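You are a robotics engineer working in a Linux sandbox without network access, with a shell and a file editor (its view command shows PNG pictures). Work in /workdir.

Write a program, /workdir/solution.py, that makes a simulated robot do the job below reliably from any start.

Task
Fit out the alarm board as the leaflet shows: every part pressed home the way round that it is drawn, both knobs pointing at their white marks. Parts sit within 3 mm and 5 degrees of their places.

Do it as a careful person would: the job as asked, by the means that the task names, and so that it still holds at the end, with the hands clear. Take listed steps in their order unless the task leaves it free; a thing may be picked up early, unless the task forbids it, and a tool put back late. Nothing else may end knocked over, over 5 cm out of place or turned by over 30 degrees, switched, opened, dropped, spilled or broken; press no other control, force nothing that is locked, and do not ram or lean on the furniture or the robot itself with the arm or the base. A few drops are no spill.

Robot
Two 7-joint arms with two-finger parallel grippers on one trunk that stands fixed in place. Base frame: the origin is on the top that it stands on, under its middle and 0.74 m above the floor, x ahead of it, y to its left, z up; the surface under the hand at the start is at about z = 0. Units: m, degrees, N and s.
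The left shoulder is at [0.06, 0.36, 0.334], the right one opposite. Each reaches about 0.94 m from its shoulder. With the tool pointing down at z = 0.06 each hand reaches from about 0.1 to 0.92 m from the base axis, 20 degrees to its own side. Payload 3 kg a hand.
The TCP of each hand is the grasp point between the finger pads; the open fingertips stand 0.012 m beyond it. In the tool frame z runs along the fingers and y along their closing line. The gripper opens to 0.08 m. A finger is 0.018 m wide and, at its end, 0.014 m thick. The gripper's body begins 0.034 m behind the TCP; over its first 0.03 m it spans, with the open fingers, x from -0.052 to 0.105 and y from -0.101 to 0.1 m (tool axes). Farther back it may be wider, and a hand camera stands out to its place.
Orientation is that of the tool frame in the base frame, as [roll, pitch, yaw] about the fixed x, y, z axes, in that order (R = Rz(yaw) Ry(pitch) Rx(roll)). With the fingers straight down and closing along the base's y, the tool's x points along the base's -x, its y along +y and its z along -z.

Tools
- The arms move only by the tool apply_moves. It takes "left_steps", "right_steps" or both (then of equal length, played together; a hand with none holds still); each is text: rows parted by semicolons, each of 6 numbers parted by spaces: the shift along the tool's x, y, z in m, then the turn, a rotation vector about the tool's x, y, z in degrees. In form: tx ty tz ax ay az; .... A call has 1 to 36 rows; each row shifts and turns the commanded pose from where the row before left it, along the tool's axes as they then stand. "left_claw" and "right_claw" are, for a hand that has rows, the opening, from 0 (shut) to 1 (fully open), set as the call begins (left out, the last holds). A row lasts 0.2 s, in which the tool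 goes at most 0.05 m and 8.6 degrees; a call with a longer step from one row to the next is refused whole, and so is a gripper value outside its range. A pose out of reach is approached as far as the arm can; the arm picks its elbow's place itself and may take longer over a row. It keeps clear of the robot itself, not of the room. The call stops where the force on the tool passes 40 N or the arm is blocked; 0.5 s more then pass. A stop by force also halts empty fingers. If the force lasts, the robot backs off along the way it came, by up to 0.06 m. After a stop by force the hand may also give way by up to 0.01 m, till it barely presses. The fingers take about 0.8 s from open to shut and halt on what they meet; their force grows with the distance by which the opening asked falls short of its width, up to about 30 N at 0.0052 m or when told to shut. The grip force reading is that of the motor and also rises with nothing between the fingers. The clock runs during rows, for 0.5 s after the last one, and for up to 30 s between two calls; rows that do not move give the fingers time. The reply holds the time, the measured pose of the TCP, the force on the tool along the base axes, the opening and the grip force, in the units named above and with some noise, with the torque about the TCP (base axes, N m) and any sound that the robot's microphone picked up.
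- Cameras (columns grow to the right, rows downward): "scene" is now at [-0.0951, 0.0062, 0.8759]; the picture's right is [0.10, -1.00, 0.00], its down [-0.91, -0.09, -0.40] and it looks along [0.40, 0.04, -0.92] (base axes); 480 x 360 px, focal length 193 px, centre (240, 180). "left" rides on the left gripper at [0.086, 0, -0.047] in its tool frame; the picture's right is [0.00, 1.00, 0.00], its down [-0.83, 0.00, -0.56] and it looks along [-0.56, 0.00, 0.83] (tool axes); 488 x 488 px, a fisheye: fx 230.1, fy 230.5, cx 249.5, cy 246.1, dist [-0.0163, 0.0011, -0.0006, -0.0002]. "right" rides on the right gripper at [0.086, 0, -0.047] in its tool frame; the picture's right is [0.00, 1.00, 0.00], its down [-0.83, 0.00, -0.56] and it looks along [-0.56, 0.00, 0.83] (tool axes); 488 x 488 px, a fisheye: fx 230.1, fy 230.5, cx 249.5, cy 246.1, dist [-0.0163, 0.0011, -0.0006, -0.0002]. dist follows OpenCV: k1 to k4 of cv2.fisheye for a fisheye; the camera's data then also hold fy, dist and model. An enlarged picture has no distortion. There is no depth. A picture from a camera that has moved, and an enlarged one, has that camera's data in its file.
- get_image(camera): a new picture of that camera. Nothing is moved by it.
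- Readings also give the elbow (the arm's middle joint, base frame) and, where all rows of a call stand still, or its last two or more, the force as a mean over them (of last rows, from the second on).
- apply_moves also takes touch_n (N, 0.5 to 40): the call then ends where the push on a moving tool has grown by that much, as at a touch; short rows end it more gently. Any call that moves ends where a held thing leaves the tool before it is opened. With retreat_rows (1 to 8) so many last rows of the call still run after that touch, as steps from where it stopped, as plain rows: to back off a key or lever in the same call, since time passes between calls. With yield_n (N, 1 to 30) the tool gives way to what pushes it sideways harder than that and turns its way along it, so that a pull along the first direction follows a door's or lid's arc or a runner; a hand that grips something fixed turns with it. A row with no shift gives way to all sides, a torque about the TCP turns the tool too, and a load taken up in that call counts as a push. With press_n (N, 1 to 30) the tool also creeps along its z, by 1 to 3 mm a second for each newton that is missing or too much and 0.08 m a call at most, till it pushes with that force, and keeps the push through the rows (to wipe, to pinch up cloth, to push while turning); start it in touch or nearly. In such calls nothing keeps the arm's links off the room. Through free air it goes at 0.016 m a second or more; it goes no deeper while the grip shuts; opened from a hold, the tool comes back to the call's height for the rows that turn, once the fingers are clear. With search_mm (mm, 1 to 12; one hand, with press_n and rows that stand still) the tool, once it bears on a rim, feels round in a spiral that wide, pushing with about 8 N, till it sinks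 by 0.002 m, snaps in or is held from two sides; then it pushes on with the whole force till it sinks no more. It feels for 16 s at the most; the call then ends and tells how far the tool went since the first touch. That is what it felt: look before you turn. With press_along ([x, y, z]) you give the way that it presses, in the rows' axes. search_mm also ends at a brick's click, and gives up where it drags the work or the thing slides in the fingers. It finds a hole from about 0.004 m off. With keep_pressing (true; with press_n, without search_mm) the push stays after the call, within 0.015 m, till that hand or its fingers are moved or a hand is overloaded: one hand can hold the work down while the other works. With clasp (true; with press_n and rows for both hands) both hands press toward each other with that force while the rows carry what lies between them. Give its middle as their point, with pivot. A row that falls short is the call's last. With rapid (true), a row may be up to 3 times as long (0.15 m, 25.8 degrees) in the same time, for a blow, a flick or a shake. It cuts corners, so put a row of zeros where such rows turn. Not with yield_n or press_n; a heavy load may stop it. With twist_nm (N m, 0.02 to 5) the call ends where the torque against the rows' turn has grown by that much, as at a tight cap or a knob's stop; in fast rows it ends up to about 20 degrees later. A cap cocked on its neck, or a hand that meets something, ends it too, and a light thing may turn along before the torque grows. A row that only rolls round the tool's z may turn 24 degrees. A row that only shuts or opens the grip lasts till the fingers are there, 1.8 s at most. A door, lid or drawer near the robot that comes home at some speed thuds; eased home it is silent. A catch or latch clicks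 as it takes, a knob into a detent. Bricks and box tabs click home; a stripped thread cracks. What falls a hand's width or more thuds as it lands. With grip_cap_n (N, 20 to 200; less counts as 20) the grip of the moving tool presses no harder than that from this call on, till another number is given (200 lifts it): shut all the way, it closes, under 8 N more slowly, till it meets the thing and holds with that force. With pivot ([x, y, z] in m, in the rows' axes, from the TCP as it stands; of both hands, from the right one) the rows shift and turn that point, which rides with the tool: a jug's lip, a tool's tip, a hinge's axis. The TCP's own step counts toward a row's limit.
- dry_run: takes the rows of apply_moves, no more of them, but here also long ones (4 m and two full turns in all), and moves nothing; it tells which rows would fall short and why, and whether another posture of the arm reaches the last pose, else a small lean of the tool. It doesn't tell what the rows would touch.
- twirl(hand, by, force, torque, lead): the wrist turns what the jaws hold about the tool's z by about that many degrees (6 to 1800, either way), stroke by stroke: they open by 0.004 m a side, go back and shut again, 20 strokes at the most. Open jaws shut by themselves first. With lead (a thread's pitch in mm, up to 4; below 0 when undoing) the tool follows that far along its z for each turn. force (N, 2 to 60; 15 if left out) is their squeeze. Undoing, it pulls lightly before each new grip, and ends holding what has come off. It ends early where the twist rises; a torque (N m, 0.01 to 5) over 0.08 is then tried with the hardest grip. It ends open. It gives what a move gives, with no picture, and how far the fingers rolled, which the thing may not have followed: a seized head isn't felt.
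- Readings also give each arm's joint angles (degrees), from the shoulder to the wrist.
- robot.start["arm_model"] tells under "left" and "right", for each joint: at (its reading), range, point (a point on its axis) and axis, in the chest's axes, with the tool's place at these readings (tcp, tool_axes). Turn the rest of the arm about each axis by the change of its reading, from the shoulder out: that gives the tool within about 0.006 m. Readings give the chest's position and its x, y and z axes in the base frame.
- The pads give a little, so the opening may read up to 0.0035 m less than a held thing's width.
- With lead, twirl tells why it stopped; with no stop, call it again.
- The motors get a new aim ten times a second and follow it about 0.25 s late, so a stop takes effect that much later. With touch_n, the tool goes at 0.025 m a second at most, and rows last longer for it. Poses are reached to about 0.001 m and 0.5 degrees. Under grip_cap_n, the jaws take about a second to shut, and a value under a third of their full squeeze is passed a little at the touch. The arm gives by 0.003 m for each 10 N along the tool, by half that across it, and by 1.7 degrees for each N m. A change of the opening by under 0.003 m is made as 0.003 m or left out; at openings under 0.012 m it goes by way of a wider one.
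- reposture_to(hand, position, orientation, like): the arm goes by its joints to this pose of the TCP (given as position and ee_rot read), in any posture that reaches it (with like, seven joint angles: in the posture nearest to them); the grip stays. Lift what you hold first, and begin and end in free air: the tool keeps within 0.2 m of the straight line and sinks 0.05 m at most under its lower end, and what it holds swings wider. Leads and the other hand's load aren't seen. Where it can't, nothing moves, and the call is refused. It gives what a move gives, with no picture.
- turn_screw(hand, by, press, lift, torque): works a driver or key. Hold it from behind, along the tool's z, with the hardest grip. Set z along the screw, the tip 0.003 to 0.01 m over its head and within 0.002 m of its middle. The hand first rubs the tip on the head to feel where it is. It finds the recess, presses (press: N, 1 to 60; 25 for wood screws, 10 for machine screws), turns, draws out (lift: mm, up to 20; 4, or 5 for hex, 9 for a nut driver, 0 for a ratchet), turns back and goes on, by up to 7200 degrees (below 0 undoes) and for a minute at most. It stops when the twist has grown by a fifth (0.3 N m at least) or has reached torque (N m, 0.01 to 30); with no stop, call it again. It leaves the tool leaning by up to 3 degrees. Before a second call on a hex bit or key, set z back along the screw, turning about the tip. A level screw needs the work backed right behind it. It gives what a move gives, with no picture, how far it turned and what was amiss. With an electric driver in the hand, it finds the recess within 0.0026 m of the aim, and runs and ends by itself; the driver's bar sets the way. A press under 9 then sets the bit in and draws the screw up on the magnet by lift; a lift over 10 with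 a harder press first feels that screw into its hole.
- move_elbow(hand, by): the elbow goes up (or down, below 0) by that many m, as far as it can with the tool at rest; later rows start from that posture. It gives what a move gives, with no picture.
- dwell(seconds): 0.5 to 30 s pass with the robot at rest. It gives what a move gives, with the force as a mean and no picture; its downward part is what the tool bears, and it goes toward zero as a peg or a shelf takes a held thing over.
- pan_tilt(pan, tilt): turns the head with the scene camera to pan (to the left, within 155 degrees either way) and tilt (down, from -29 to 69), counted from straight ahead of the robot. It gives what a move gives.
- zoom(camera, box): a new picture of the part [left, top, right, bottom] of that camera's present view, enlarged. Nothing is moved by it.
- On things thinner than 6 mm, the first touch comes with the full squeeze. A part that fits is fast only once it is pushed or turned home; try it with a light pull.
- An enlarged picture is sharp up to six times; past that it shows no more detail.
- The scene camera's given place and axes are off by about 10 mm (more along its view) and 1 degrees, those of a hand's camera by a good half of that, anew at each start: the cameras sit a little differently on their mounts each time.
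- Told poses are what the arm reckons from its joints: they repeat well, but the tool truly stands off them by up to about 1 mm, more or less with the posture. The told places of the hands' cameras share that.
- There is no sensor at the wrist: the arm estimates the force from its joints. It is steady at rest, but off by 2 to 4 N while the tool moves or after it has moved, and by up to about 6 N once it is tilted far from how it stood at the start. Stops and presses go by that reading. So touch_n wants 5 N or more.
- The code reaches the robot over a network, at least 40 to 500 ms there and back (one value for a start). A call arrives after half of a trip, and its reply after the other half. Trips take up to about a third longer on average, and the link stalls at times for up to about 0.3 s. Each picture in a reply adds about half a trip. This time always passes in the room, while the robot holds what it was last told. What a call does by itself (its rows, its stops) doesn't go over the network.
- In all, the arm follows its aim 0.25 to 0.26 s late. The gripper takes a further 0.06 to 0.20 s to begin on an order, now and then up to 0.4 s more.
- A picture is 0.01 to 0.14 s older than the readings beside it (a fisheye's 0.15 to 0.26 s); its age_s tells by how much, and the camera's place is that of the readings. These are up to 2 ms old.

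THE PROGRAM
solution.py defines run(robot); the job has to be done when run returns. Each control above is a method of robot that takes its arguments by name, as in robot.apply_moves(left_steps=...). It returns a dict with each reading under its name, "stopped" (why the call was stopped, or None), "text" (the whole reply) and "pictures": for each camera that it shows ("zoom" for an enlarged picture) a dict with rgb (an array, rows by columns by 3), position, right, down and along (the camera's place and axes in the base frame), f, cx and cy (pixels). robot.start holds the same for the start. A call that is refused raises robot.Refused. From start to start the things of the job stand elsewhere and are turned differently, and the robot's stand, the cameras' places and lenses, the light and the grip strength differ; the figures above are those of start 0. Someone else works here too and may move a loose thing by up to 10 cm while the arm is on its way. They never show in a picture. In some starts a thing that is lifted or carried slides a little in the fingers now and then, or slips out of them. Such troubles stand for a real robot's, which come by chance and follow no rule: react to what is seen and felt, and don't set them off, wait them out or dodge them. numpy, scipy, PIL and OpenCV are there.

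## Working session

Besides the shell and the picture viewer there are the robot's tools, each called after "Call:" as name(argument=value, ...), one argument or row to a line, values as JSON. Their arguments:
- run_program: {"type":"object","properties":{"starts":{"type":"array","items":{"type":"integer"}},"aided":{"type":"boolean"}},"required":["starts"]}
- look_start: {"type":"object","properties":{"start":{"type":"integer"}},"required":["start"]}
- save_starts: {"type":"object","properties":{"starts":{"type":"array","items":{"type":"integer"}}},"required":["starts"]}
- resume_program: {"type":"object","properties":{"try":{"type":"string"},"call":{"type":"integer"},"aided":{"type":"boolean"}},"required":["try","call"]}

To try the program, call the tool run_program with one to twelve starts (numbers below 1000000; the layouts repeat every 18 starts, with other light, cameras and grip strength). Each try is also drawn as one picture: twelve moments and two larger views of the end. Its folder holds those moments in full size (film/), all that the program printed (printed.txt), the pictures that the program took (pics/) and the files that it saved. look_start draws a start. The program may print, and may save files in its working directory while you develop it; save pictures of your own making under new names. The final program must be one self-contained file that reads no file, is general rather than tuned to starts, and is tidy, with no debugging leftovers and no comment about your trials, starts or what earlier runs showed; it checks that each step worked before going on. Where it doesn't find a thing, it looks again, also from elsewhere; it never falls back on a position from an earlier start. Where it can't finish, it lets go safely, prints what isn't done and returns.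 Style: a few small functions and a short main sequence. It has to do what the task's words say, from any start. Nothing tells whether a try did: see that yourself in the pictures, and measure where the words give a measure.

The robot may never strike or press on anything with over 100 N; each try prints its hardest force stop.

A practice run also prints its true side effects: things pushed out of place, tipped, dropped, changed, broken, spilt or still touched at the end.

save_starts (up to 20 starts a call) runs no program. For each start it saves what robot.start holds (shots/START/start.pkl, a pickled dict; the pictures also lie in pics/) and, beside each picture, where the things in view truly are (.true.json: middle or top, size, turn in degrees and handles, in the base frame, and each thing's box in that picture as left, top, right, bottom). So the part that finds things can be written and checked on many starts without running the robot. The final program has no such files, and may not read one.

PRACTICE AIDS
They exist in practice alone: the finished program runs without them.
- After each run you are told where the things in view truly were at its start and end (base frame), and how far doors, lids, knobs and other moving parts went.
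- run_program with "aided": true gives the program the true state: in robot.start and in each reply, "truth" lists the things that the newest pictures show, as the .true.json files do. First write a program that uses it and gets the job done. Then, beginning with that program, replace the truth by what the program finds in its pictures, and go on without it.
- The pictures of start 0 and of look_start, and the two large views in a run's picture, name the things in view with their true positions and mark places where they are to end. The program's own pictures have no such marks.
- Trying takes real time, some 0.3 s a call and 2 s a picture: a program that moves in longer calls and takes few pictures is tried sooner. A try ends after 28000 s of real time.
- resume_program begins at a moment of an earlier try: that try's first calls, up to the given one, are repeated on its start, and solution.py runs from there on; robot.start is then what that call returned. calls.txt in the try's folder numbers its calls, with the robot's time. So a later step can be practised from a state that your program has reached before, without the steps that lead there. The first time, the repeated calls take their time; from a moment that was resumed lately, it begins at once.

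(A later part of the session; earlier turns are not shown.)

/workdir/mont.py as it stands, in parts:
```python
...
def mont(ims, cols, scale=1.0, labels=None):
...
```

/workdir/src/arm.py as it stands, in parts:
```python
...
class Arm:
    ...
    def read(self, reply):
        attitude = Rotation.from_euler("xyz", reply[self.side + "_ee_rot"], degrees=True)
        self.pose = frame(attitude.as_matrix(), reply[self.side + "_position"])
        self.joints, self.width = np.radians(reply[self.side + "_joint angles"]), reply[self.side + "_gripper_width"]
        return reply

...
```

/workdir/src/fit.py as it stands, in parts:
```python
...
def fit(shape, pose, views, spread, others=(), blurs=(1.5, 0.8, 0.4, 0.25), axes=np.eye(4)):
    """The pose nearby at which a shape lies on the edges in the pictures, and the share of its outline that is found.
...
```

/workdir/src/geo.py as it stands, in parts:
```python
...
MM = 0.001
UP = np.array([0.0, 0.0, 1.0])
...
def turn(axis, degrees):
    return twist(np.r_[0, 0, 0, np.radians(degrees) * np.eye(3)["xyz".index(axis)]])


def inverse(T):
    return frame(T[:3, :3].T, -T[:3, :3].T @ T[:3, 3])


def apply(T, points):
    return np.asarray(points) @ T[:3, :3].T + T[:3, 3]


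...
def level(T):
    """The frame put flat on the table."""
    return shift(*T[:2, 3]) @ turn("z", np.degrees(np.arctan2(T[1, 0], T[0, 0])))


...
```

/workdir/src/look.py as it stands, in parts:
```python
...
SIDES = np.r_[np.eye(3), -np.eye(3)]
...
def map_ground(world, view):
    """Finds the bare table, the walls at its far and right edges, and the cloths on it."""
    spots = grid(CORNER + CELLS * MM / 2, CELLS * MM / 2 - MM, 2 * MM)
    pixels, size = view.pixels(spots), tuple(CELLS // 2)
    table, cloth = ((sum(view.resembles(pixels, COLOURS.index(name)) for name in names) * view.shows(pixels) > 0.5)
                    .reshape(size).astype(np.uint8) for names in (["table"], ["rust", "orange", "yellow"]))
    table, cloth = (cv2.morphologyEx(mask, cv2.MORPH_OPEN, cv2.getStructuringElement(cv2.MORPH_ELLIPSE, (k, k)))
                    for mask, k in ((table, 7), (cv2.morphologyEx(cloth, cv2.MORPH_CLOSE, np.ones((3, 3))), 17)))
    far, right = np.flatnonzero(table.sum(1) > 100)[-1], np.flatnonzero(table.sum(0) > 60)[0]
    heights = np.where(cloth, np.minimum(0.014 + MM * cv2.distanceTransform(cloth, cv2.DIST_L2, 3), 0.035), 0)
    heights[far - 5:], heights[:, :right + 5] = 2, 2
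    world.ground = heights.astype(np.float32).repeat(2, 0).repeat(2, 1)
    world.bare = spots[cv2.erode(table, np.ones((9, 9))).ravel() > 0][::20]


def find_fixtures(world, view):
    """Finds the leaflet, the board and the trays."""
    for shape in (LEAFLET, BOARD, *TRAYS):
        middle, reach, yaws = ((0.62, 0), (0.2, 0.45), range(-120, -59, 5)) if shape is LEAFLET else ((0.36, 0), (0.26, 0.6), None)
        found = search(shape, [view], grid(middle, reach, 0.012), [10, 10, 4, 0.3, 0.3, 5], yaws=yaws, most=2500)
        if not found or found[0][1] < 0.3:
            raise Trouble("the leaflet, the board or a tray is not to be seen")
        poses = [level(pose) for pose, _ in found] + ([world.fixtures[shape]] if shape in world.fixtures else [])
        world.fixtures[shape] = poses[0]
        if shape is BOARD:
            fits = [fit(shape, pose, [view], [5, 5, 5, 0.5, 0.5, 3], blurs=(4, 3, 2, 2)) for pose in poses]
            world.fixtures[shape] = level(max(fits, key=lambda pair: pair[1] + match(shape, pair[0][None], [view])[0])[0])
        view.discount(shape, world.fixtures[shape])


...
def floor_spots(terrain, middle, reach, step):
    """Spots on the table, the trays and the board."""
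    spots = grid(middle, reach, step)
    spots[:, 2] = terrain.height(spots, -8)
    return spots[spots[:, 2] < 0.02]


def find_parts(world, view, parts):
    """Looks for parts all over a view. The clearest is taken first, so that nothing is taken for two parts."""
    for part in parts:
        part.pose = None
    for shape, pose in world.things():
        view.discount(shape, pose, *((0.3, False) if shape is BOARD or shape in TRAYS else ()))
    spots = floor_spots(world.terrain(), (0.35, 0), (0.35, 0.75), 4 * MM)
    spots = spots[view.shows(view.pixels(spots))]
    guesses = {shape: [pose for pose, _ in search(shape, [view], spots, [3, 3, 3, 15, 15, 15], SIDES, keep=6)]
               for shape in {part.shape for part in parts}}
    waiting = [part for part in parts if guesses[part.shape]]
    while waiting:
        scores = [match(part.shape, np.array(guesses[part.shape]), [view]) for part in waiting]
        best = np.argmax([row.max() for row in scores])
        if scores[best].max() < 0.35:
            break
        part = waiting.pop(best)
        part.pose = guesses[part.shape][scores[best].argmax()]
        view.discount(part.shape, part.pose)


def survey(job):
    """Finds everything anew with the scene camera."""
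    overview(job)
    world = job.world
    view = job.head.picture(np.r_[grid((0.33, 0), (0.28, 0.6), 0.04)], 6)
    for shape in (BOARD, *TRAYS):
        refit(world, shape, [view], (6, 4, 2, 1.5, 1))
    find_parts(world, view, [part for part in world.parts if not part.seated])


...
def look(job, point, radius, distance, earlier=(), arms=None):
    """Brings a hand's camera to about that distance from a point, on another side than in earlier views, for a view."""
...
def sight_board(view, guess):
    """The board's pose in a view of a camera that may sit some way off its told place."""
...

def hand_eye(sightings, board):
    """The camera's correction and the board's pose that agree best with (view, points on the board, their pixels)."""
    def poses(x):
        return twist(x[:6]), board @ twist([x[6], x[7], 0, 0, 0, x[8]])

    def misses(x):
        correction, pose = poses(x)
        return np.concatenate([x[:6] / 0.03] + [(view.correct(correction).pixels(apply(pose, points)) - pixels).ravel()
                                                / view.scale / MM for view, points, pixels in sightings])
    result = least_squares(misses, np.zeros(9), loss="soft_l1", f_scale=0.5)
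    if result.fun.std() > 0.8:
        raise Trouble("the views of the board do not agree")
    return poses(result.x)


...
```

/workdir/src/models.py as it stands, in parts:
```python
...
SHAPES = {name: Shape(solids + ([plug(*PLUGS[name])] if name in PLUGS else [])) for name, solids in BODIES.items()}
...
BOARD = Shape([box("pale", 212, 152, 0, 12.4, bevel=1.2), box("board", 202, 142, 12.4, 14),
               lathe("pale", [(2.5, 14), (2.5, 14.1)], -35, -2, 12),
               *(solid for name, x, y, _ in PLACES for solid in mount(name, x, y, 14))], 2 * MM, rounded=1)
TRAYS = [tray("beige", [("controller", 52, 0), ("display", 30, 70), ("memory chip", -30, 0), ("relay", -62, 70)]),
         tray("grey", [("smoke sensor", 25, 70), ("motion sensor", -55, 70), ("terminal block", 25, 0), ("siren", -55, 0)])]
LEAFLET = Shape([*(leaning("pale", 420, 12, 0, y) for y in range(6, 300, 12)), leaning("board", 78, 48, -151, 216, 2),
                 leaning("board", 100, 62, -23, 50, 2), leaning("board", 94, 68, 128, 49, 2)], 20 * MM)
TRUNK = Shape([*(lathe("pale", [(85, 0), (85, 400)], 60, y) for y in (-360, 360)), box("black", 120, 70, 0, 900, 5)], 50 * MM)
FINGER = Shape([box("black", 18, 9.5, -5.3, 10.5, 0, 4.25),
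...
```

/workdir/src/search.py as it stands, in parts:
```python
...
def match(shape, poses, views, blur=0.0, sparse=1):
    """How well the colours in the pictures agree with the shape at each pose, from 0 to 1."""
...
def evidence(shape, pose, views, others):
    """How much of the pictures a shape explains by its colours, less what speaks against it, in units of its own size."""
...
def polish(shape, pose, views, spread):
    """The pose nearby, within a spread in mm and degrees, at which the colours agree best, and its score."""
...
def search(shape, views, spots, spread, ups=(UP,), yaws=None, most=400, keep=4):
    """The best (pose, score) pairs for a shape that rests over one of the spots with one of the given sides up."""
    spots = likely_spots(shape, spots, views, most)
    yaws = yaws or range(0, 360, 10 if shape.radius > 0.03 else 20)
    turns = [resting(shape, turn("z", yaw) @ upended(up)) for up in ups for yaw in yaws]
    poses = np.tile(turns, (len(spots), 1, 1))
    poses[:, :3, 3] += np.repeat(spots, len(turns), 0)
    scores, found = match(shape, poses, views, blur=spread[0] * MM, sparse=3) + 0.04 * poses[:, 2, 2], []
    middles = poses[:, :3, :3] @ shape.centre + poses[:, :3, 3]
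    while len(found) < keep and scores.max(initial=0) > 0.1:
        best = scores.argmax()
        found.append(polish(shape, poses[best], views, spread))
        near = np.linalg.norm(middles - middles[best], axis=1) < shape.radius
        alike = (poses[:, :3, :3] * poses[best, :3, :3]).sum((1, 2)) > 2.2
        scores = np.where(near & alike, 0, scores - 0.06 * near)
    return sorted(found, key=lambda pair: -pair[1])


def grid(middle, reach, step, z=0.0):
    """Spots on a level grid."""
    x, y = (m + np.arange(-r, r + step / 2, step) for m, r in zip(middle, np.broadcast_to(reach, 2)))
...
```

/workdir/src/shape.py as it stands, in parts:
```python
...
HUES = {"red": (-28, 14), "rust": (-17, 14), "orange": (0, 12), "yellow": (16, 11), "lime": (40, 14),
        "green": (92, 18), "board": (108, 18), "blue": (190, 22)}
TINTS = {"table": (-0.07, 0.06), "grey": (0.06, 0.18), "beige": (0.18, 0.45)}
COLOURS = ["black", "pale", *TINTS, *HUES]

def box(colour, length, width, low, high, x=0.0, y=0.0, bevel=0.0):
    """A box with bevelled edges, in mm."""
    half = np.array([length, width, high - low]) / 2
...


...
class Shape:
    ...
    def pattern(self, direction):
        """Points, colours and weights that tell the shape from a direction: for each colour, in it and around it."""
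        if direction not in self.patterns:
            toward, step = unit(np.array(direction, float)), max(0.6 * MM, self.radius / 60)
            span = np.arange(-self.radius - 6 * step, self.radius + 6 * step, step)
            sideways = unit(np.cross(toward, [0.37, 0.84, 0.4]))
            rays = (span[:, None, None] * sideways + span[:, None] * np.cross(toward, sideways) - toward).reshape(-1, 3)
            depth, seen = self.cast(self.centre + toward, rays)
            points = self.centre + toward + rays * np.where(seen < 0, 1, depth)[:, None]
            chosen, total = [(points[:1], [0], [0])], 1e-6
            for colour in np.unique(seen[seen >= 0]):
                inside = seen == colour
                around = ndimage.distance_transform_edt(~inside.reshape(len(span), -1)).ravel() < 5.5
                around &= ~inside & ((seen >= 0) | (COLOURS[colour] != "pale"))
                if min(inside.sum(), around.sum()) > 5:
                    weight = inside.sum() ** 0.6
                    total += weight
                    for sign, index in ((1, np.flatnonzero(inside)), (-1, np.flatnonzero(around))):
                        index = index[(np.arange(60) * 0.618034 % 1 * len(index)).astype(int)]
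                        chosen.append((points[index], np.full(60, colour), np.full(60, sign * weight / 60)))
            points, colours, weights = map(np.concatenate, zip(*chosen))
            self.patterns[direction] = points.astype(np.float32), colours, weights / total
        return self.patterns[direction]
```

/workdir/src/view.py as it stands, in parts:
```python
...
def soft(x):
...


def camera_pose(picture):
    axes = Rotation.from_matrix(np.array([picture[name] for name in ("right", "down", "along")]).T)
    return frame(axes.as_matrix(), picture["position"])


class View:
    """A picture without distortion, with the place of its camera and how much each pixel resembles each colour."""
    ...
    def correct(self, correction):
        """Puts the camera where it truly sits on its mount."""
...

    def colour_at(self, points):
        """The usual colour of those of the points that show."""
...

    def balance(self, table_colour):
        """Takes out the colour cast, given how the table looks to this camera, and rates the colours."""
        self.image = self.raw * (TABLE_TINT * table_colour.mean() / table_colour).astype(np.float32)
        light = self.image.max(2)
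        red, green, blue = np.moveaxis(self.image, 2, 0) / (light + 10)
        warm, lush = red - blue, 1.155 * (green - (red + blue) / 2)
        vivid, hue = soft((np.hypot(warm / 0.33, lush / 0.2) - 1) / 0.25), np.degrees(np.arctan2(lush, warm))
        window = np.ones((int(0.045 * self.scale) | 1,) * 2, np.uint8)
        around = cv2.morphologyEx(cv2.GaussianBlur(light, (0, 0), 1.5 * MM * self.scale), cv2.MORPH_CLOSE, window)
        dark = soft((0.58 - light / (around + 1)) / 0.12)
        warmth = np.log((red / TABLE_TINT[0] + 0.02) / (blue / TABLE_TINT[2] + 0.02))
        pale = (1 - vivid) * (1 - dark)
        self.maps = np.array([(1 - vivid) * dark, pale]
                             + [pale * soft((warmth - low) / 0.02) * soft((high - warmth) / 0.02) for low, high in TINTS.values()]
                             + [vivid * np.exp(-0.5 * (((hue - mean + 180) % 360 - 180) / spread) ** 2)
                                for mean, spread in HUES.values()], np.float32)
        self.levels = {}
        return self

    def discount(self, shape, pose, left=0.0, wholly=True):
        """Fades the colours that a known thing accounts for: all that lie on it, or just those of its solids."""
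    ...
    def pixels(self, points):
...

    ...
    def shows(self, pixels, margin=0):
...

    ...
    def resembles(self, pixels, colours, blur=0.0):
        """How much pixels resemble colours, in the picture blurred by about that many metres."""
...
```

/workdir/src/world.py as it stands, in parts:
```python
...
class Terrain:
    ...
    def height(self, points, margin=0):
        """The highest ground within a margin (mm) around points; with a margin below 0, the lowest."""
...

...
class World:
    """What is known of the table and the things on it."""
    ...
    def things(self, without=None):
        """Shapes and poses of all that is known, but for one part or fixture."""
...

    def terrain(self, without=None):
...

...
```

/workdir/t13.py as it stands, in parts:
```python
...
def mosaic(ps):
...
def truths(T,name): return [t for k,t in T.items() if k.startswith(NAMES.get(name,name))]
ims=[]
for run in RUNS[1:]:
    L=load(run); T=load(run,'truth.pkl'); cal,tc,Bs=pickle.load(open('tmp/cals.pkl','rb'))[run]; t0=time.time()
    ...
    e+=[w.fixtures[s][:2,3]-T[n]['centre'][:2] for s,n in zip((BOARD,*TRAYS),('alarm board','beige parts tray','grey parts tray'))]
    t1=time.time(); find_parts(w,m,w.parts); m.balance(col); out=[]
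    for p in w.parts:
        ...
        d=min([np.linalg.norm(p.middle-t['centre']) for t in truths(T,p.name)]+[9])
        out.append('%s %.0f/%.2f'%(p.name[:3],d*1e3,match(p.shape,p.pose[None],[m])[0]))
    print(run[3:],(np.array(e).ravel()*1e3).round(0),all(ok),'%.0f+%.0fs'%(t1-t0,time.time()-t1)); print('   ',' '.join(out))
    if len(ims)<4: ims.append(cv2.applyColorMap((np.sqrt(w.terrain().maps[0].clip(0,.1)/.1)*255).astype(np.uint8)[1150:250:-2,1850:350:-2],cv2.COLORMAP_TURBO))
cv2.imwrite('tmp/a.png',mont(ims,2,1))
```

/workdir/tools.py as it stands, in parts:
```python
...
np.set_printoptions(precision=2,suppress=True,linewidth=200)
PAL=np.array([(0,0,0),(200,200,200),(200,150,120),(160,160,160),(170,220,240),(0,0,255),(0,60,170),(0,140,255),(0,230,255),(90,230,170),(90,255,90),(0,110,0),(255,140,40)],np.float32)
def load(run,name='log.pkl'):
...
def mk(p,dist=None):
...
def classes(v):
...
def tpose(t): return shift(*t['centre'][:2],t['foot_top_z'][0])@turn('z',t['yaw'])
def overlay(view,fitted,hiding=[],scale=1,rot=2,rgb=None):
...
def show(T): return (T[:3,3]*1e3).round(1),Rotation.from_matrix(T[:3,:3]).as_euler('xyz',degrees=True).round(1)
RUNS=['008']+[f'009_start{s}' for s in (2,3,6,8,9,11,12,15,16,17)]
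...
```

```bash
cd /workdir && python3 - <<'E'
from tools import *
from look import *
for run in RUNS:
    L=load(run); T=load(run,'truth.pkl'); v=mk(L[0],0.95); v.balance(v.colour_at(grid((0.14,0),(0.05,0.2),0.01)))
    for sh,n in zip(TRAYS,('beige','grey')):
        P=tpose(T[n+' parts tray'])
        t0=time.time(); p,s=polish(sh,P,[v],[10,10,4,.3,.3,5])
        F=search(sh,[v],grid((0.36,0),(0.26,0.6),0.012),[10,10,4,.3,.3,5],most=2500)
        print(run[3:],n,round(s,2),[(float(round(f[1],2)),show(inverse(P)@f[0])[0][:2].round(0).tolist(),int(show(inverse(P)@f[0])[1][2])) for f in F[:3]],round(time.time()-t0,1))
E
```

```text
 beige 0.8 [(0.8, [20.0, -5.0], 0), (0.76, [32.0, 2.0], 177), (0.52, [5.0, -22.0], -109)] 0.4
 grey 0.85 [(0.87, [30.0, -1.0], 0), (0.58, [49.0, 11.0], 160), (0.54, [53.0, -55.0], -87)] 0.4
_start2 beige 0.78 [(0.79, [16.0, 23.0], 0), (0.75, [20.0, 20.0], 179), (0.55, [27.0, -18.0], 89)] 0.2
_start2 grey 0.73 [(0.73, [21.0, 22.0], 0), (0.62, [12.0, 28.0], 174), (0.5, [42.0, -36.0], -92)] 0.2
_start3 beige 0.87 [(0.84, [16.0, -12.0], 0), (0.73, [22.0, -13.0], -178), (0.56, [18.0, -43.0], 38)] 0.2
_start3 grey 0.82 [(0.82, [15.0, -6.0], 1), (0.7, [17.0, -5.0], 179), (0.51, [24.0, -48.0], 77)] 0.2
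_start6 beige 0.8 [(0.79, [1.0, 5.0], -1), (0.69, [10.0, 5.0], -176), (0.47, [14.0, -42.0], 55)] 0.2
_start6 grey 0.84 [(0.83, [0.0, 5.0], -1), (0.74, [0.0, 0.0], 178), (0.53, [18.0, -37.0], 78)] 0.3
_start8 beige 0.8 [(0.8, [8.0, -15.0], -1), (0.74, [8.0, -12.0], 177), (0.56, [0.0, -44.0], -98)] 0.2
_start8 grey 0.67 [(0.68, [7.0, -9.0], 0), (0.65, [7.0, 2.0], -179), (0.4, [33.0, -32.0], 94)] 0.3
_start9 beige 0.8 [(0.79, [-2.0, -7.0], 0), (0.76, [1.0, -7.0], -177), (0.54, [-8.0, -14.0], -117)] 0.2
_start9 grey 0.81 [(0.82, [-7.0, -8.0], 1), (0.69, [-5.0, -8.0], -179), (0.53, [9.0, -24.0], 80)] 0.2
_start11 beige 0.81 [(0.8, [-6.0, -5.0], 1), (0.75, [-3.0, -5.0], 179), (0.52, [-29.0, -45.0], -92)] 0.2
_start11 grey 0.75 [(0.77, [-10.0, -10.0], 0), (0.67, [-11.0, -4.0], -178), (0.59, [-24.0, -0.0], 124)] 0.3
_start12 beige 0.77 [(0.69, [-7.0, 9.0], 177), (0.42, [-23.0, -44.0], 32), (0.42, [-9.0, -47.0], 97)] 0.2
_start12 grey 0.79 [(0.79, [-5.0, 10.0], 0), (0.67, [-2.0, 12.0], 179), (0.52, [19.0, 2.0], 69)] 0.3
_start15 beige 0.75 [(0.76, [11.0, 10.0], 0), (0.69, [20.0, 7.0], 177), (0.51, [691.0, -126.0], 138)] 0.3
_start15 grey 0.85 [(0.86, [6.0, 7.0], 1), (0.71, [8.0, 12.0], 179), (0.57, [32.0, 32.0], -90)] 0.2
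_start16 beige 0.66 [(0.64, [5.0, -6.0], 176), (0.45, [51.0, -33.0], -76), (0.38, [-30.0, 54.0], 99)] 0.2
_start16 grey 0.92 [(0.92, [-7.0, -8.0], 0), (0.58, [7.0, 5.0], 164), (0.57, [8.0, -34.0], 87)] 0.3
_start17 beige 0.83 [(0.82, [10.0, 15.0], -2), (0.7, [8.0, 13.0], 178), (0.58, [-6.0, -20.0], -102)] 0.2
_start17 grey 0.61 [(0.52, [18.0, 56.0], -180), (0.48, [-11.0, -35.0], -28), (0.45, [-22.0, -37.0], 73)] 0.2
```

```bash
cd /workdir && python3 - <<'E'
s=open('src/look.py').read()
a=s.index("        poses = [level(pose) for pose, _ in found]"); b=s.index("        view.discount(shape, world.fixtures[shape])")
s=s[:a]+'''        pose = found[0][0]
        if shape is not LEAFLET:
            poses = [pose, pose @ turn("z", 180)] + ([world.fixtures[shape]] if shape in world.fixtures else [])
            fits = [fit(shape, pose, [view], [8, 8, 5, 0.3, 0.3, 3], blurs=(8, 5, 3, 2)) for pose in poses]
            pose = max(fits, key=lambda pair: pair[1] + match(shape, pair[0][None], [view])[0])[0]
            print("DBG",[(round(b,2),round(match(shape,a[None],[view])[0],2)) for a,b in fits])
        world.fixtures[shape] = level(pose)
'''+s[b:]
s=s.replace('        if not found or found[0][1] < 0.3:','        print("DBG",[round(f[1],2) for f in found])\n        if not found or found[0][1] < 0.3:')
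open('src/look.py','w').write(s)
E
python3 t13.py 2>&1 | sed 's/np.float64//g' | head -20
```

```text
DBG [(0.6), (0.22)]
DBG [(0.24), (0.22), (0.21), (0.19)]
Traceback (most recent call last):
  File "/workdir/t13.py", line 19, in <module>
    map_ground(w,v); find_fixtures(w,v)
                     ~~~~~~~~~~~~~^^^^^
  File "/workdir/src/look.py", line 51, in find_fixtures
    raise Trouble("the leaflet, the board or a tray is not to be seen")
arm.Trouble: the leaflet, the board or a tray is not to be seen
```

```bash
cd /workdir && python3 - <<'E' 2>&1 | sed 's/np.float64//g'
from tools import *
from look import *
for run in RUNS[1:4]:
    L=load(run); T=load(run,'truth.pkl'); v=mk(L[0],0.95); v.balance(v.colour_at(grid((0.14,0),(0.05,0.2),0.01)))
    P=tpose(T['alarm board'])
    for sp,most in (([10,10,4,.3,.3,5],2500),([10,10,4,.3,.3,5],150),([8,8,6,1,1,5],2500),([8,8,6,1,1,5],150)):
        F=search(BOARD,[v],grid((0.36,0),(0.26,0.6),0.012),sp,most=most)
        print(run[3:],[(float(round(f[1],2)),show(inverse(P)@f[0])[0][:2].round(0).tolist(),int(show(inverse(P)@f[0])[1][2])) for f in F[:4]])
    pts,col,w=BOARD.pattern((0,1,3)); print({COLOURS[c]:(round(w[(col==c)&(w>0)].sum(),2)) for c in np.unique(col)})
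E
```

```text
_start2 [(0.26, [-29.0, 21.0], 112), (0.22, [78.0, 44.0], -58), (0.21, [-58.0, 50.0], -92), (0.18, [62.0, 43.0], 115)]
_start2 [(0.26, [-29.0, 21.0], 112), (0.22, [78.0, 44.0], -58), (0.21, [-58.0, 50.0], -92), (0.18, [62.0, 43.0], 115)]
_start2 [(0.27, [48.0, 20.0], 94), (0.23, [78.0, 44.0], -57), (0.22, [-66.0, 50.0], -90), (0.19, [65.0, 85.0], 35)]
_start2 [(0.53, [14.0, 19.0], 0), (0.25, [13.0, 1.0], 128), (0.23, [78.0, 44.0], -57), (0.22, [15.0, 48.0], -177)]
{'black': (0.17), 'pale': (0.2), 'red': (0.03), 'yellow': (0.03), 'green': (0.03), 'board': (0.54)}
_start3 [(0.24, [40.0, -7.0], 100), (0.21, [76.0, 13.0], -55), (0.21, [-68.0, 20.0], -90), (0.17, [11.0, -84.0], 0)]
_start3 [(0.24, [40.0, -7.0], 100), (0.21, [76.0, 13.0], -55), (0.19, [67.0, 3.0], 23), (0.18, [-85.0, 7.0], -74)]
_start3 [(0.55, [14.0, -9.0], 0), (0.24, [40.0, -8.0], 100), (0.21, [-56.0, 25.0], -101), (0.21, [78.0, 17.0], -54)]
_start3 [(0.55, [14.0, -9.0], 0), (0.24, [40.0, -8.0], 100), (0.21, [-56.0, 25.0], -101), (0.21, [78.0, 17.0], -54)]
{'black': (0.17), 'pale': (0.2), 'red': (0.03), 'yellow': (0.03), 'green': (0.03), 'board': (0.54)}
_start6 [(0.55, [-2.0, -6.0], 0), (0.26, [10.0, 16.0], -51), (0.24, [13.0, -16.0], -153)]
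_start6 [(0.55, [-2.0, -6.0], 0), (0.26, [10.0, 16.0], -51), (0.24, [13.0, -16.0], -153)]
_start6 [(0.55, [-2.0, -5.0], 0), (0.29, [28.0, -5.0], 90), (0.26, [10.0, 15.0], -51), (0.23, [4.0, -24.0], -151)]
_start6 [(0.55, [-2.0, -5.0], 0), (0.29, [28.0, -5.0], 90), (0.26, [10.0, 15.0], -51), (0.23, [4.0, -24.0], -151)]
{'black': (0.17), 'pale': (0.2), 'red': (0.03), 'yellow': (0.03), 'green': (0.03), 'board': (0.54)}
```

```bash
cd /workdir && python3 - <<'E'
s=open('src/shape.py').read()
a=s.index("            for colour in np.unique(seen[seen >= 0]):"); b=s.index("            points, colours, weights = map(np.concatenate")
s=s[:a]+'''            for colour in np.unique(seen[seen >= 0]):
                inside = seen == colour
                away = ndimage.distance_transform_edt(~inside.reshape(len(span), -1)).ravel()
                around = [mask for mask in (~inside & (seen >= 0) & (away < 5.5), (seen < 0) & (away < 9) & (COLOURS[colour] != "pale"))
                          if mask.sum() > 0.1 * inside.sum()]
                if inside.sum() > 5 and around:
                    weight = inside.sum() ** 0.6
                    total += weight
                    for sign, mask in ((1, inside), *((-1 / len(around), mask) for mask in around)):
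                        count = int(96 * abs(sign))
                        index = np.flatnonzero(mask)[(np.arange(count) * 0.618034 % 1 * mask.sum()).astype(int)]
                        chosen.append((points[index], np.full(count, colour), np.full(count, sign * weight / count)))
'''+s[b:]
s=s.replace("span = np.arange(-self.radius - 6 * step, self.radius + 6 * step, step)","span = np.arange(-self.radius - 8 * step, self.radius + 8 * step, step)")
s=s.replace("chosen, total = [(points[:1], [0], [0])], 1e-6","chosen, total = [(points[:6], [0] * 6, [0] * 6)], 1e-6")
open('src/shape.py','w').write(s)
s=open('src/search.py').read()
s=s.replace('''    scores, found = match(shape, poses, views, blur=spread[0] * MM, sparse=3) + 0.04 * poses[:, 2, 2], []
''','''    poses = poses[np.argsort(-match(shape, poses, views, spread[0] * MM, sparse=6))[:len(poses) // 12 + 1]]
    scores, found = match(shape, poses, views, 0.7 * spread[0] * MM) + 0.04 * poses[:, 2, 2], []
''')
open('src/search.py','w').write(s)
E
python3 t13.py 2>&1 | sed 's/np.float64//g; s/[()]//g' > tmp/o.txt; grep -v DBG tmp/o.txt; head -14 tmp/o.txt | grep DBG
```

```text
_start2 [11.  0. -1.  0.  3. -0.  2.  0.] False 3+10s
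    mem 1/0.85 con 1/0.64 rel 4/0.91 sir 4/0.86 dis 4/0.68 smo 3/0.67 mot 475/0.77 ter 11/0.66 kno 2/0.82 knob:none red 1/0.96 yel 1/0.96 gre 1/0.78
_start3 [12.  4.  0.  1.  2.  0.  6.  1.] False 3+7s
    mem 3/0.78 con 2/0.57 rel 6/0.84 sir 5/0.92 dis 2/0.67 smo 3/0.65 mot 2/0.76 ter 8/0.76 kno 1/0.81 kno 1/0.67 red 4/0.97 yel 5/0.96 gre 4/0.78
_start6 [13. -1. -1.  1.  2.  1. -0.  1.] False 3+7s
    mem 3/0.80 con 3/0.61 rel 7/0.84 sir 6/0.90 dis 3/0.66 smo 4/0.65 mot 3/0.79 ter 7/0.82 kno 3/0.85 kno 2/0.79 red 4/0.95 yel 3/0.95 gre 2/0.83
_start8 [ 5.  3.  1.  0. -0. -2.  5. -2.] False 3+6s
    mem 1/0.73 con 1/0.52 rel 8/0.89 sir 1/0.80 dis 3/0.61 smo 1/0.60 mot 387/0.72 ter 2/0.78 kno 1/0.87 kno 3/0.82 red 6/0.70 yel 269/0.67 green:none
_start9 [13.  4.  0.  0.  1.  2.  3.  1.] False 3+2s
    memor:none contr:none relay:none siren:none displ:none smoke:none mot 635/0.08 termi:none knob:none knob:none red k:none yello:none green:none
_start11 [13.  3.  2.  1.  3.  1.  5.  1.] False 3+7s
    memor:none con 3/0.59 rel 6/0.88 sir 4/0.91 dis 2/0.56 smo 2/0.62 mot 394/0.71 ter 5/0.66 kno 0/0.89 kno 5/0.78 red 3/0.97 yel 3/0.95 gre 3/0.81
_start12 [11.  5.  1. -0.  2.  3.  4.  0.] False 3+6s
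    mem 3/0.78 con 2/0.56 rel 7/0.90 sir 2/0.90 dis 3/0.63 smoke:none mot 528/0.75 ter 8/0.60 kno 2/0.91 kno 4/0.73 red 3/0.97 yel 3/0.96 gre 2/0.81
_start15 [11.  2.  0. -1.  1. -0.  5.  0.] False 3+5s
    mem 60/0.82 con 2/0.60 relay:none siren:none displ:none smoke:none mot 534/0.59 termi:none knob:none knob:none red k:none yel 239/0.52 gre 4/0.76
_start16 [13. -1.  2. -0.  3. -1.  1. -1.] False 3+7s
    mem 426/0.70 con 3/0.63 rel 6/0.92 sir 541/0.76 dis 3/0.66 smo 3/0.67 mot 26/0.48 ter 3/0.80 kno 2/0.90 kno 127/0.71 red k:none yel 2/0.93 gre 3/0.85
_start17 [ 0.  8. -1. -0. -1.  0.  3. -0.] False 3+6s
    mem 6/0.79 con 5/0.56 rel 5/0.91 sir 2/0.77 dis 2/0.62 smo 3/0.58 mot 340/0.58 ter 2/0.83 kno 5/0.89 kno 5/0.64 red k:none yello:none gre 374/0.42
DBG [0.56]
DBG [0.58, 0.51, 0.32]
DBG [0.56, 0.56, 0.35, 0.42]
DBG [0.81, 0.8, 0.57, 0.56]
DBG [0.65, 0.74, 0.76, 0.77]
DBG [0.75, 0.71, 0.58, 0.54]
DBG [0.7, 0.74, 0.55, 0.66]
DBG [0.57]
DBG [0.57, 0.51, 0.33]
DBG [0.55, 0.55, 0.34, 0.44]
DBG [0.86, 0.78, 0.53, 0.48]
DBG [0.78, 0.84, 0.62, 0.75]
```

```bash
cd /workdir && sed -i '/print("DBG"/d' src/look.py && python3 - <<'E'
s=open('t13.py').read()
s=s.replace("for run in RUNS[1:]:","for run in [r for r in RUNS[1:] if len(sys.argv)<2 or r.split('start')[1] in sys.argv[1:]]:")
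s=s.replace("t1=time.time(); find_parts(w,m,w.parts); m.balance(col); out=[]","t1=time.time(); find_parts(w,m,w.parts); cl=classes(m); m.balance(col); out=[]")
s=s.replace("all(ok)","ok")
a=s.index("    if len(ims)<4"); 
s=s[:a]+'''    im=overlay(m,[(p.shape,p.pose) for p in w.parts if p.pose is not None]+[(s,w.fixtures[s]) for s in (BOARD,*TRAYS)],rot=0)
    for p in w.parts:
        if p.pose is not None: cv2.putText(im,p.name[:4],tuple((m.pixels(p.middle)+[12,-12]).astype(int).tolist()),0,0.5,(0,0,255),1)
    ims.append(im)
    if len(sys.argv)==2: ims.append(cl)
cv2.imwrite('tmp/a.png',mont(ims[:3],1,1))
'''
open('t13.py','w').write(s)
E
python3 t13.py 9 12 16
```

```text
_start9 [13.  4.  0.  0.  1.  2.  3.  1.] [False, False, True] 3+4s
    memor:none contr:none relay:none siren:none displ:none smoke:none mot 635/0.08 termi:none knob:none knob:none red k:none yello:none green:none
_start12 [11.  5.  1. -0.  2.  3.  4.  0.] [False, False, False] 3+8s
    mem 3/0.78 con 2/0.56 rel 7/0.90 sir 2/0.90 dis 3/0.63 smoke:none mot 528/0.75 ter 8/0.60 kno 2/0.91 kno 4/0.73 red 3/0.97 yel 3/0.96 gre 2/0.81
_start16 [13. -1.  2. -0.  3. -1.  1. -1.] [False, True, False] 3+7s
    mem 426/0.70 con 3/0.63 rel 6/0.92 sir 541/0.76 dis 3/0.66 smo 3/0.67 mot 26/0.48 ter 3/0.80 kno 2/0.90 kno 127/0.71 red k:none yel 2/0.93 gre 3/0.85
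```

View /workdir/tmp/a.png

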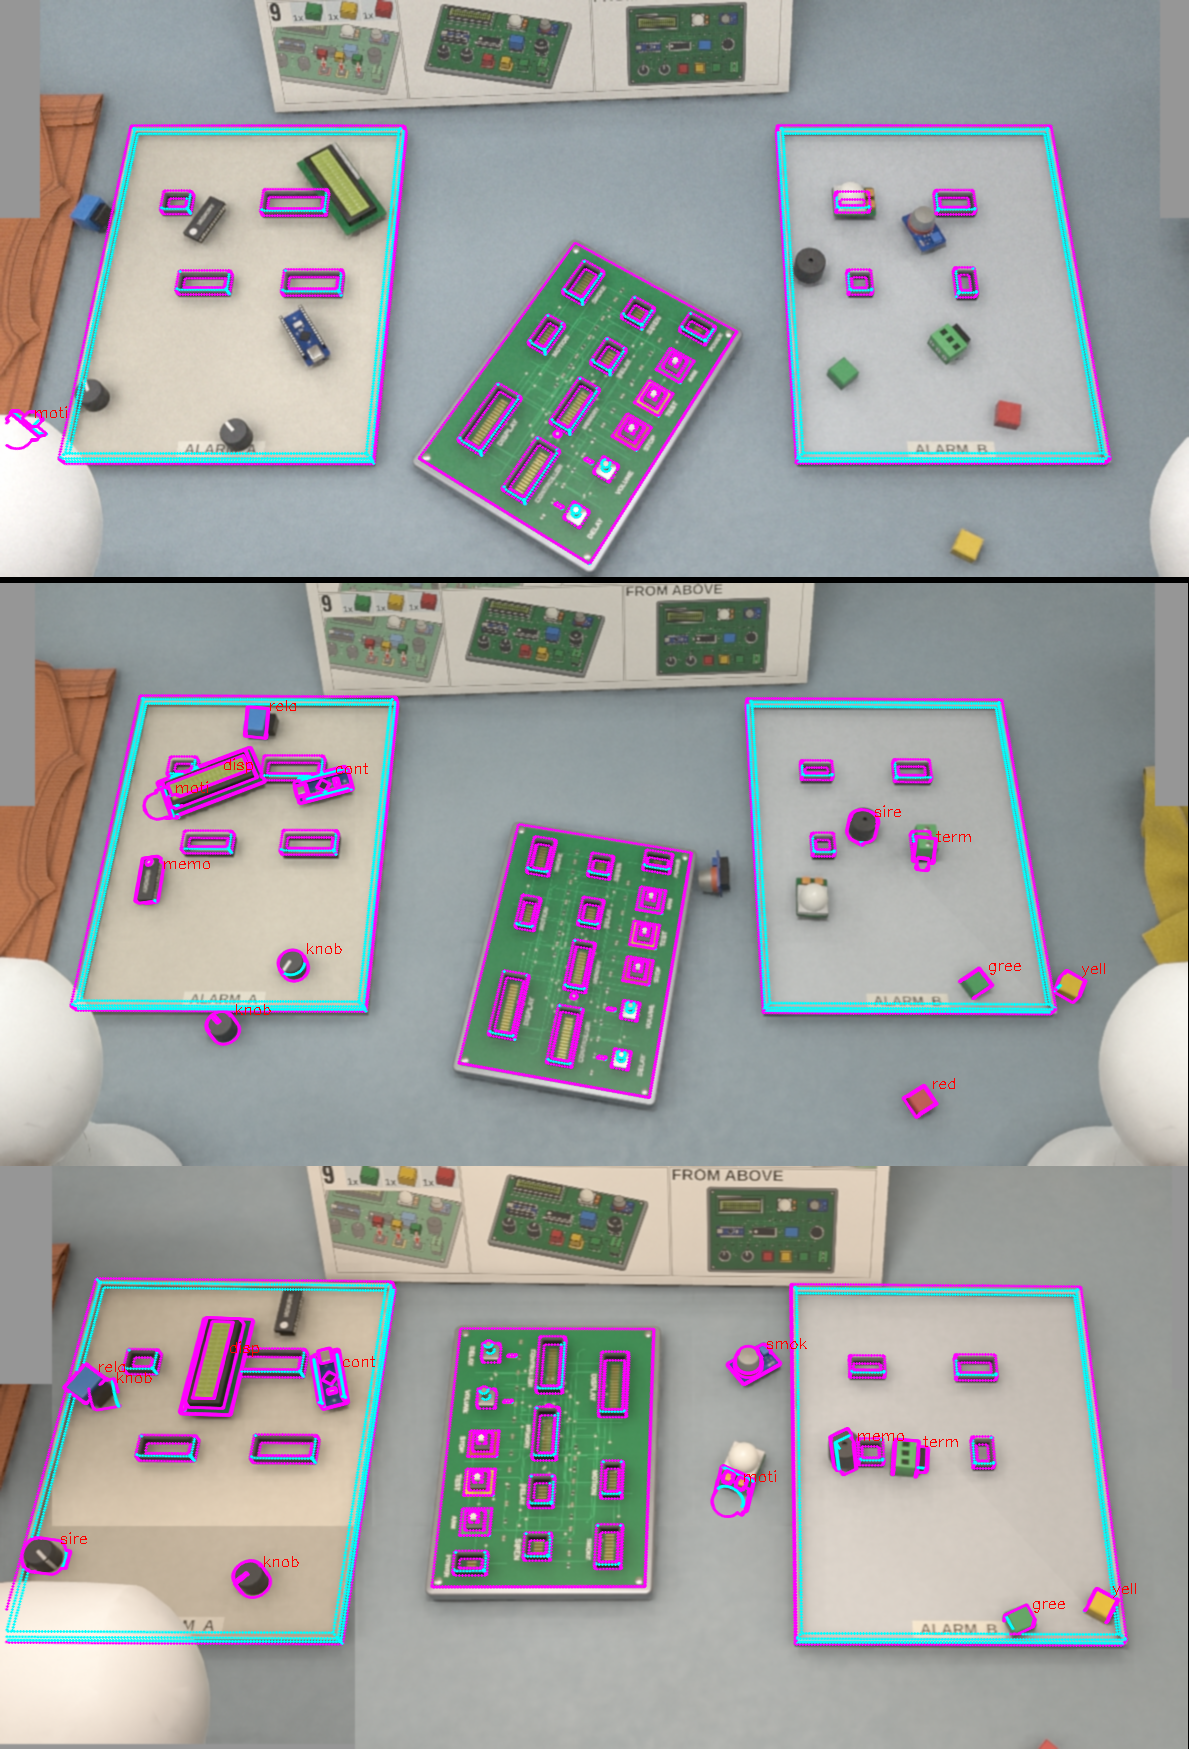

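```bash
cd /workdir && python3 - <<'E'
s=open('src/models.py').read()
s=s.replace('box("black", 120, 70, 0, 900, 5)','box("black", 120, 70, 0, 120, 5)')
open('src/models.py','w').write(s)
s=open('src/shape.py').read()
s=s.replace("weight = inside.sum() ** 0.6\n",'weight = inside.sum() ** 0.6 * (0.5 if COLOURS[colour] == "pale" else 1)\n')
open('src/shape.py','w').write(s)
s=open('src/look.py').read()
s=s.replace('''    for shape, pose in world.things():
        view.discount(shape, pose, *((0.3, False) if shape is BOARD or shape in TRAYS else ()))
''','''    for shape, pose in world.things(without=TRUNK):
        view.discount(shape, pose, *((0.3, False) if shape is BOARD or shape in TRAYS else ()))
''')
s=s.replace("    spots[:, 2] = terrain.height(spots, -8)\n    return spots[spots[:, 2] < 0.02]","    spots[:, 2] = terrain.height(spots, -8)\n    return spots[spots[:, 2] < 0.015]")
open('src/look.py','w').write(s)
E
cat > t14.py <<'E'
from tools import *
from look import *
exec(open('t13.py').read().split('ims=[]')[0])
out=[];scenes={}
for run in RUNS[1:]:
    L=load(run); T=load(run,'truth.pkl'); cal,tc,Bs=pickle.load(open('tmp/cals.pkl','rb'))[run]
    w=World(); v=mk(L[0],0.95); col=v.colour_at(grid((0.14,0),(0.05,0.2),0.01))
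    pic=mosaic([p for p in L if p['tag']=='tile']); m=View(pic,0.95).balance(col)
    P=sight_board(m,Bs['left']); X=Bs['left']@inverse(P); m.correct(X); v.correct(X).balance(col)
    map_ground(w,v); find_fixtures(w,v); sh=[]
    for s in (BOARD,*TRAYS):
        p,f=fit(s,w.fixtures[s],[m],[3,3,1,.3,.3,1],[],(6,4,2,1.5,1)); w.fixtures[s]=level(p); sh.append(f)
    print(run,np.array(sh)); scenes[run]=(pic,X,col,(w.ground*1000).astype(np.int16),[w.fixtures[s] for s in (LEAFLET,BOARD,*TRAYS)],T)
pickle.dump(scenes,open('tmp/scenes.pkl','wb'))
E
python3 t14.py
cat > t15.py <<'E'
from tools import *
from look import *
exec(open('t13.py').read().split('ims=[]')[0])
def scene(run,S=pickle.load(open('tmp/scenes.pkl','rb'))):
    pic,X,col,g,F,T=S[run]; w=World(); w.ground=g.astype(np.float32)/1000; w.fixtures.update(zip((LEAFLET,BOARD,*TRAYS),F))
    return w,View(pic,0.95).correct(X).balance(col),T,col
if __name__=='__main__':
  rows=[]
  for run in RUNS[1:]:
    w,m,T,col=scene(run); raw=View.__new__(View); raw.__dict__.update(m.__dict__); raw.maps=m.maps.copy(); raw.levels={}
    for shape,pose in w.things(without=TRUNK): m.discount(shape,pose,*((0.3,False) if shape is BOARD or shape in TRAYS else ()))
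    spots=floor_spots(w.terrain(),(0.35,0),(0.35,0.75),4*MM); spots=spots[m.shows(m.pixels(spots))]
    for name,shape in SHAPES.items():
        for pose,sc in search(shape,[m],spots,[3,3,3,15,15,15],SIDES,keep=8):
            p,share=fit(shape,pose,[raw],[2,2,2,8,8,8],w.things(without=TRUNK),(2,1,1))
            mid=apply(p,shape.centre); near=min(T.values(),key=lambda t:np.linalg.norm(mid-t['centre'])); d=np.linalg.norm(mid-near['centre'])
            rows.append((run[9:],name,near['name'] if d<0.012 else '-',d<0.012 and near in truths(T,name),sc,share,evidence(shape,p,[m],w.things(without=TRUNK)),p[2,2],near['tilt'],p))
  pickle.dump(rows,open('tmp/rows.pkl','wb'))
  for name in SHAPES:
    good=[max([r for r in rows if r[0]==run[9:] and r[1]==name and r[3]],key=lambda r:r[4]+r[5],default=None) for run in RUNS[1:]]
    bad=sorted([r for r in rows if r[1]==name and not r[3]],key=lambda r:-r[4]-r[5])[:5]
    f=lambda r:'%02.0f/%02.0f/%02.0f'%(r[4]*100,r[5]*100,r[6]*100)
    print(name[:6],'G',' '.join(f(r) if r else '--' for r in good)); print('       B',' '.join(f(r)+'(%s %.0f)'%(r[2][:6],r[7]) for r in bad))
E
time python3 t15.py
```

```text
009_start2 [0.75 0.85 0.72]
009_start3 [0.73 0.87 0.87]
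009_start6 [0.74 0.74 0.88]
009_start8 [0.67 0.79 0.62]
009_start9 [0.78 0.91 0.88]
009_start11 [0.69 0.95 0.88]
009_start12 [0.74 0.89 0.9 ]
009_start15 [0.69 0.83 0.86]
009_start16 [0.76 0.84 0.94]
009_start17 [0.76 0.89 0.75]Traceback (most recent call last):
  File "/workdir/t15.py", line 17, in <module>
    rows.append((run[9:],name,near['name'] if d<0.012 else '-',d<0.012 and near in truths(T,name),sc,share,evidence(shape,p,[m],w.things(without=TRUNK)),p[2,2],near['tilt'],p))
                                                                                                                                                                ~~~~^^^^^^^^
KeyError: 'tilt'

real	0m52.950s
user	0m52.207s
sys	0m0.728s
```

```bash
cd /workdir && sed -i "s/near\['tilt'\]/near.get('tilt')/" t15.py && time python3 t15.py
```

```text
memory G 85/96/58 80/96/70 80/94/62 74/85/38 71/95/60 74/92/46 77/92/65 83/96/59 77/96/52 79/97/51
       B 77/81/49(- 0) 80/79/40(pointe -0) 84/74/42(- -0) 77/80/43(- 0) 81/76/37(pointe 0)
contro G 64/77/43 61/83/42 61/83/42 51/50/27 59/79/38 58/77/36 54/76/36 61/77/45 64/82/41 57/79/40
       B 68/57/14(- 1) 62/62/16(- 0) 51/67/40(memory -0) 53/63/36(memory -0) 49/66/30(memory -0)
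relay G 91/93/73 81/91/77 84/90/75 88/91/68 82/90/85 88/97/89 88/92/83 93/89/68 89/69/59 91/90/66
       B 89/60/60(- 1) 69/79/35(- 1) 69/76/37(contro 1) 72/73/26(- 1) 66/73/23(smoke  1)
siren G 89/94/125 92/93/111 90/94/113 86/96/122 90/95/109 91/95/112 91/94/117 85/97/103 80/90/96 85/93/119
       B 87/95/74(pointe 1) 88/93/86(pointe 1) 84/95/75(pointe 1) 84/93/79(pointe 1) 83/93/85(pointe 1)
displa G 63/90/36 66/77/39 62/82/35 57/64/24 64/91/42 56/66/34 65/79/41 60/82/38 66/78/40 62/74/38
       B 55/57/12(- 0) 51/55/10(- 0) 50/53/09(- 0) 43/56/06(- 0) 41/56/11(- 0)
smoke  G 72/79/52 66/75/52 68/74/47 62/67/43 69/72/46 62/73/48 -- 61/76/51 67/77/51 58/76/52
       B 60/56/33(blue r 0) 52/54/45(contro -0) 49/56/46(contro -0) 48/54/41(contro -0) 43/54/33(contro -0)
motion G -- 72/72/67 74/68/63 -- -- 47/35/24 -- -- -- --
       B 69/55/42(- -0) 68/53/45(- -0) 66/55/35(- 0) 72/47/44(- 0) 64/50/37(- -0)
termin G 74/82/61 68/80/61 81/77/79 82/83/85 67/82/69 66/85/75 81/87/72 82/92/78 80/91/78 84/85/92
       B 63/73/43(green  0) 58/72/45(green  0) 59/69/37(green  0) 60/65/34(green  0) 57/65/39(green  0)
knob G 83/95/114 77/95/116 83/97/126 89/96/104 88/96/134 87/95/115 90/95/122 91/96/124 91/94/139 87/99/112
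       B 68/84/81(- -0) 72/80/134(round  -0) 66/84/68(memory -0) 67/83/85(memory -0) 70/79/81(- -0)
red ke G 97/98/126 95/98/104 95/96/103 95/92/116 97/96/106 96/95/108 96/97/118 95/95/100 -- --
       B 31/75/17(- 1) 30/74/25(- 1) 30/73/26(- 1) 32/71/23(- 1) 30/70/20(- 1)
yellow G 96/94/117 95/94/121 95/91/106 -- 97/97/116 94/90/109 95/95/119 96/95/107 93/93/100 --
       B 69/70/107(- 0) 65/66/95(- 0) 64/60/110(- 1) 64/57/108(- -0) 56/64/100(- 1)
green  G 78/94/74 75/95/71 83/81/78 -- 80/88/69 80/95/77 81/92/86 72/92/69 85/96/84 --
       B 75/87/96(green  1) 74/87/102(green  1) 75/83/97(green  1) 75/82/97(green  1) 77/72/107(green  1)
real	1m32.554s
user	1m30.875s
sys	0m1.671s
```

```bash
cd /workdir && python3 - <<'E'
s=open('src/shape.py').read()
s=s.replace('COLOURS = ["black", "pale", *TINTS, *HUES]','COLOURS = ["black", "pale", *TINTS, *HUES, "cloth"]')
open('src/shape.py','w').write(s)
s=open('src/view.py').read()
a=s.index("        self.maps = np.array([(1 - vivid)"); b=s.index("        self.levels = {}\n        return self")
s=s[:a]+'''        tints = [pale * soft((warmth - low) / 0.02) * soft((high - warmth) / 0.02) for low, high in TINTS.values()]
        cloth = broad(cv2.blur(vivid * (np.abs(hue) < 35), (3, 3)) > 0.4, 0.017 * self.scale)
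        hues = [vivid * ~cloth * np.exp(-0.5 * (((hue - mean + 180) % 360 - 180) / spread) ** 2) for mean, spread in HUES.values()]
        self.maps = np.array([(1 - vivid) * dark, pale, *tints, *hues, cloth], np.float32)
'''+s[b:]
s=s.replace('''def camera_pose(''','''def broad(mask, radius):
    """What of a mask lies in or next to a disc of that radius which fits into it."""
    def depth(area):
        return cv2.distanceTransform(area.astype(np.uint8), cv2.DIST_L2, 5)
    return mask & (depth(depth(mask) < radius) < 1.45 * radius)


def camera_pose(''')
open('src/view.py','w').write(s)
s=open('tools.py').read()
s=s.replace("(255,140,40)],np.float32)","(255,140,40),(120,0,120)],np.float32)")
open('tools.py','w').write(s)
s=open('src/look.py').read()
a=s.index("    table, cloth = ((sum("); b=s.index("    far, right = ")
s=s[:a]+'''    table, cloth = (np.uint8(broad((view.resembles(pixels, COLOURS.index(name)) * view.shows(pixels) > 0.5).reshape(size), 3))
                    for name in ("table", "cloth"))
'''+s[b:]
a=s.index("def find_parts("); b=s.index("def survey(")
s=s[:a]+'''def sightings(shape, view, spots, others):
    """Places where a view may show a shape: how much speaks for each, how well its colours agree, and the pose."""
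    for ups, keep in (([UP], 4), (SIDES[SIDES[:, 2] < 1], 5)):
        for pose, _ in search(shape, [view], spots, [3, 3, 3, 15, 15, 15], ups, most=600, keep=keep):
            pose, share = fit(shape, pose, [view], [2, 2, 2, 8, 8, 8], others, (2, 1, 1))
            score = match(shape, pose[None], [view])[0]
            if score * share > 0.3:
                yield score * share * evidence(shape, pose, [view], others) * shape.radius ** 2, score, pose


def find_parts(world, view, parts):
    """Looks for parts all over a view. The clearest are taken first, so that nothing is taken for two parts."""
    for part in parts:
        part.pose = None
    others = world.things(without=TRUNK)
    for shape, pose in others:
        view.discount(shape, pose, *((0.3, False) if shape is BOARD or shape in TRAYS else ()))
    spots = floor_spots(world.terrain(), (0.35, 0), (0.35, 0.75), 4 * MM)
    spots = spots[view.shows(view.pixels(spots))]
    for least in (9e-5, 3e-5):
        found = [(*row, shape) for shape in dict.fromkeys(part.shape for part in parts if part.pose is None)
                 for row in sightings(shape, view, spots, others) if row[0] > least]
        for _, score, pose, shape in sorted(found, key=lambda row: -row[0]):
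            part = next((part for part in parts if part.shape is shape and part.pose is None), None)
            if part and match(shape, pose[None], [view])[0] > 0.85 * score:
                part.pose = pose
                view.discount(shape, pose)


'''+s[b:]
s=s.replace("sightings","glimpses",2)
open('src/look.py','w').write(s)
E
grep -n "glimpses\|sightings" src/look.py | head -4
cat > t16.py <<'E'
from t15 import *
ims=[]
for run in [r for r in RUNS[1:] if len(sys.argv)<2 or r.split('start')[1] in sys.argv[1:]]:
    w,m,T,col=scene(run); t1=time.time(); find_parts(w,m,w.parts); cl=classes(m); m.balance(col); out=[]
    for p in w.parts:
        if p.pose is None: out.append(p.name[:5]+':none'); continue
        d=min([np.linalg.norm(p.middle-t['centre']) for t in truths(T,p.name)]+[9])
        if d>0.007: out.append('%s %.0f/%.2f'%(p.name[:3],d*1e3,match(p.shape,p.pose[None],[m])[0]))
    print(run[9:],'%.0fs'%(time.time()-t1),' '.join(out))
    im=overlay(m,[(p.shape,p.pose) for p in w.parts if p.pose is not None],rot=0)
    for p in w.parts:
        if p.pose is not None: cv2.putText(im,p.name[:4],tuple((m.pixels(p.middle)+[12,-12]).astype(int).tolist()),0,0.5,(0,0,255),1)
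    ims.append(im)
    if len(sys.argv)==2: ims.append(cl)
cv2.imwrite('tmp/a.png',mont(ims[:3],1,1))
E
python3 t16.py 2 3 6 8 9 > tmp/o1 & python3 t16.py 11 12 15 16 17; wait; cat tmp/o1
```

```text
80:def glimpses(shape, view, spots, others):
101:                 for row in glimpses(shape, view, spots, others) if row[0] > least]
199:def hand_eye(sightings, board):
207:                                                / view.scale / MM for view, points, pixels in sightings])
11 20s displ:none
12 15s motio:none
15 13s motio:none
16 13s red k:none
17 15s red k:none yello:none green:none
2 17s ter 12/0.72 knob:none
3 13s termi:none gre 93/0.69
6 13s 
8 18s contr:none displ:none yello:none green:none
9 14s motio:none termi:none gre 82/0.68
```

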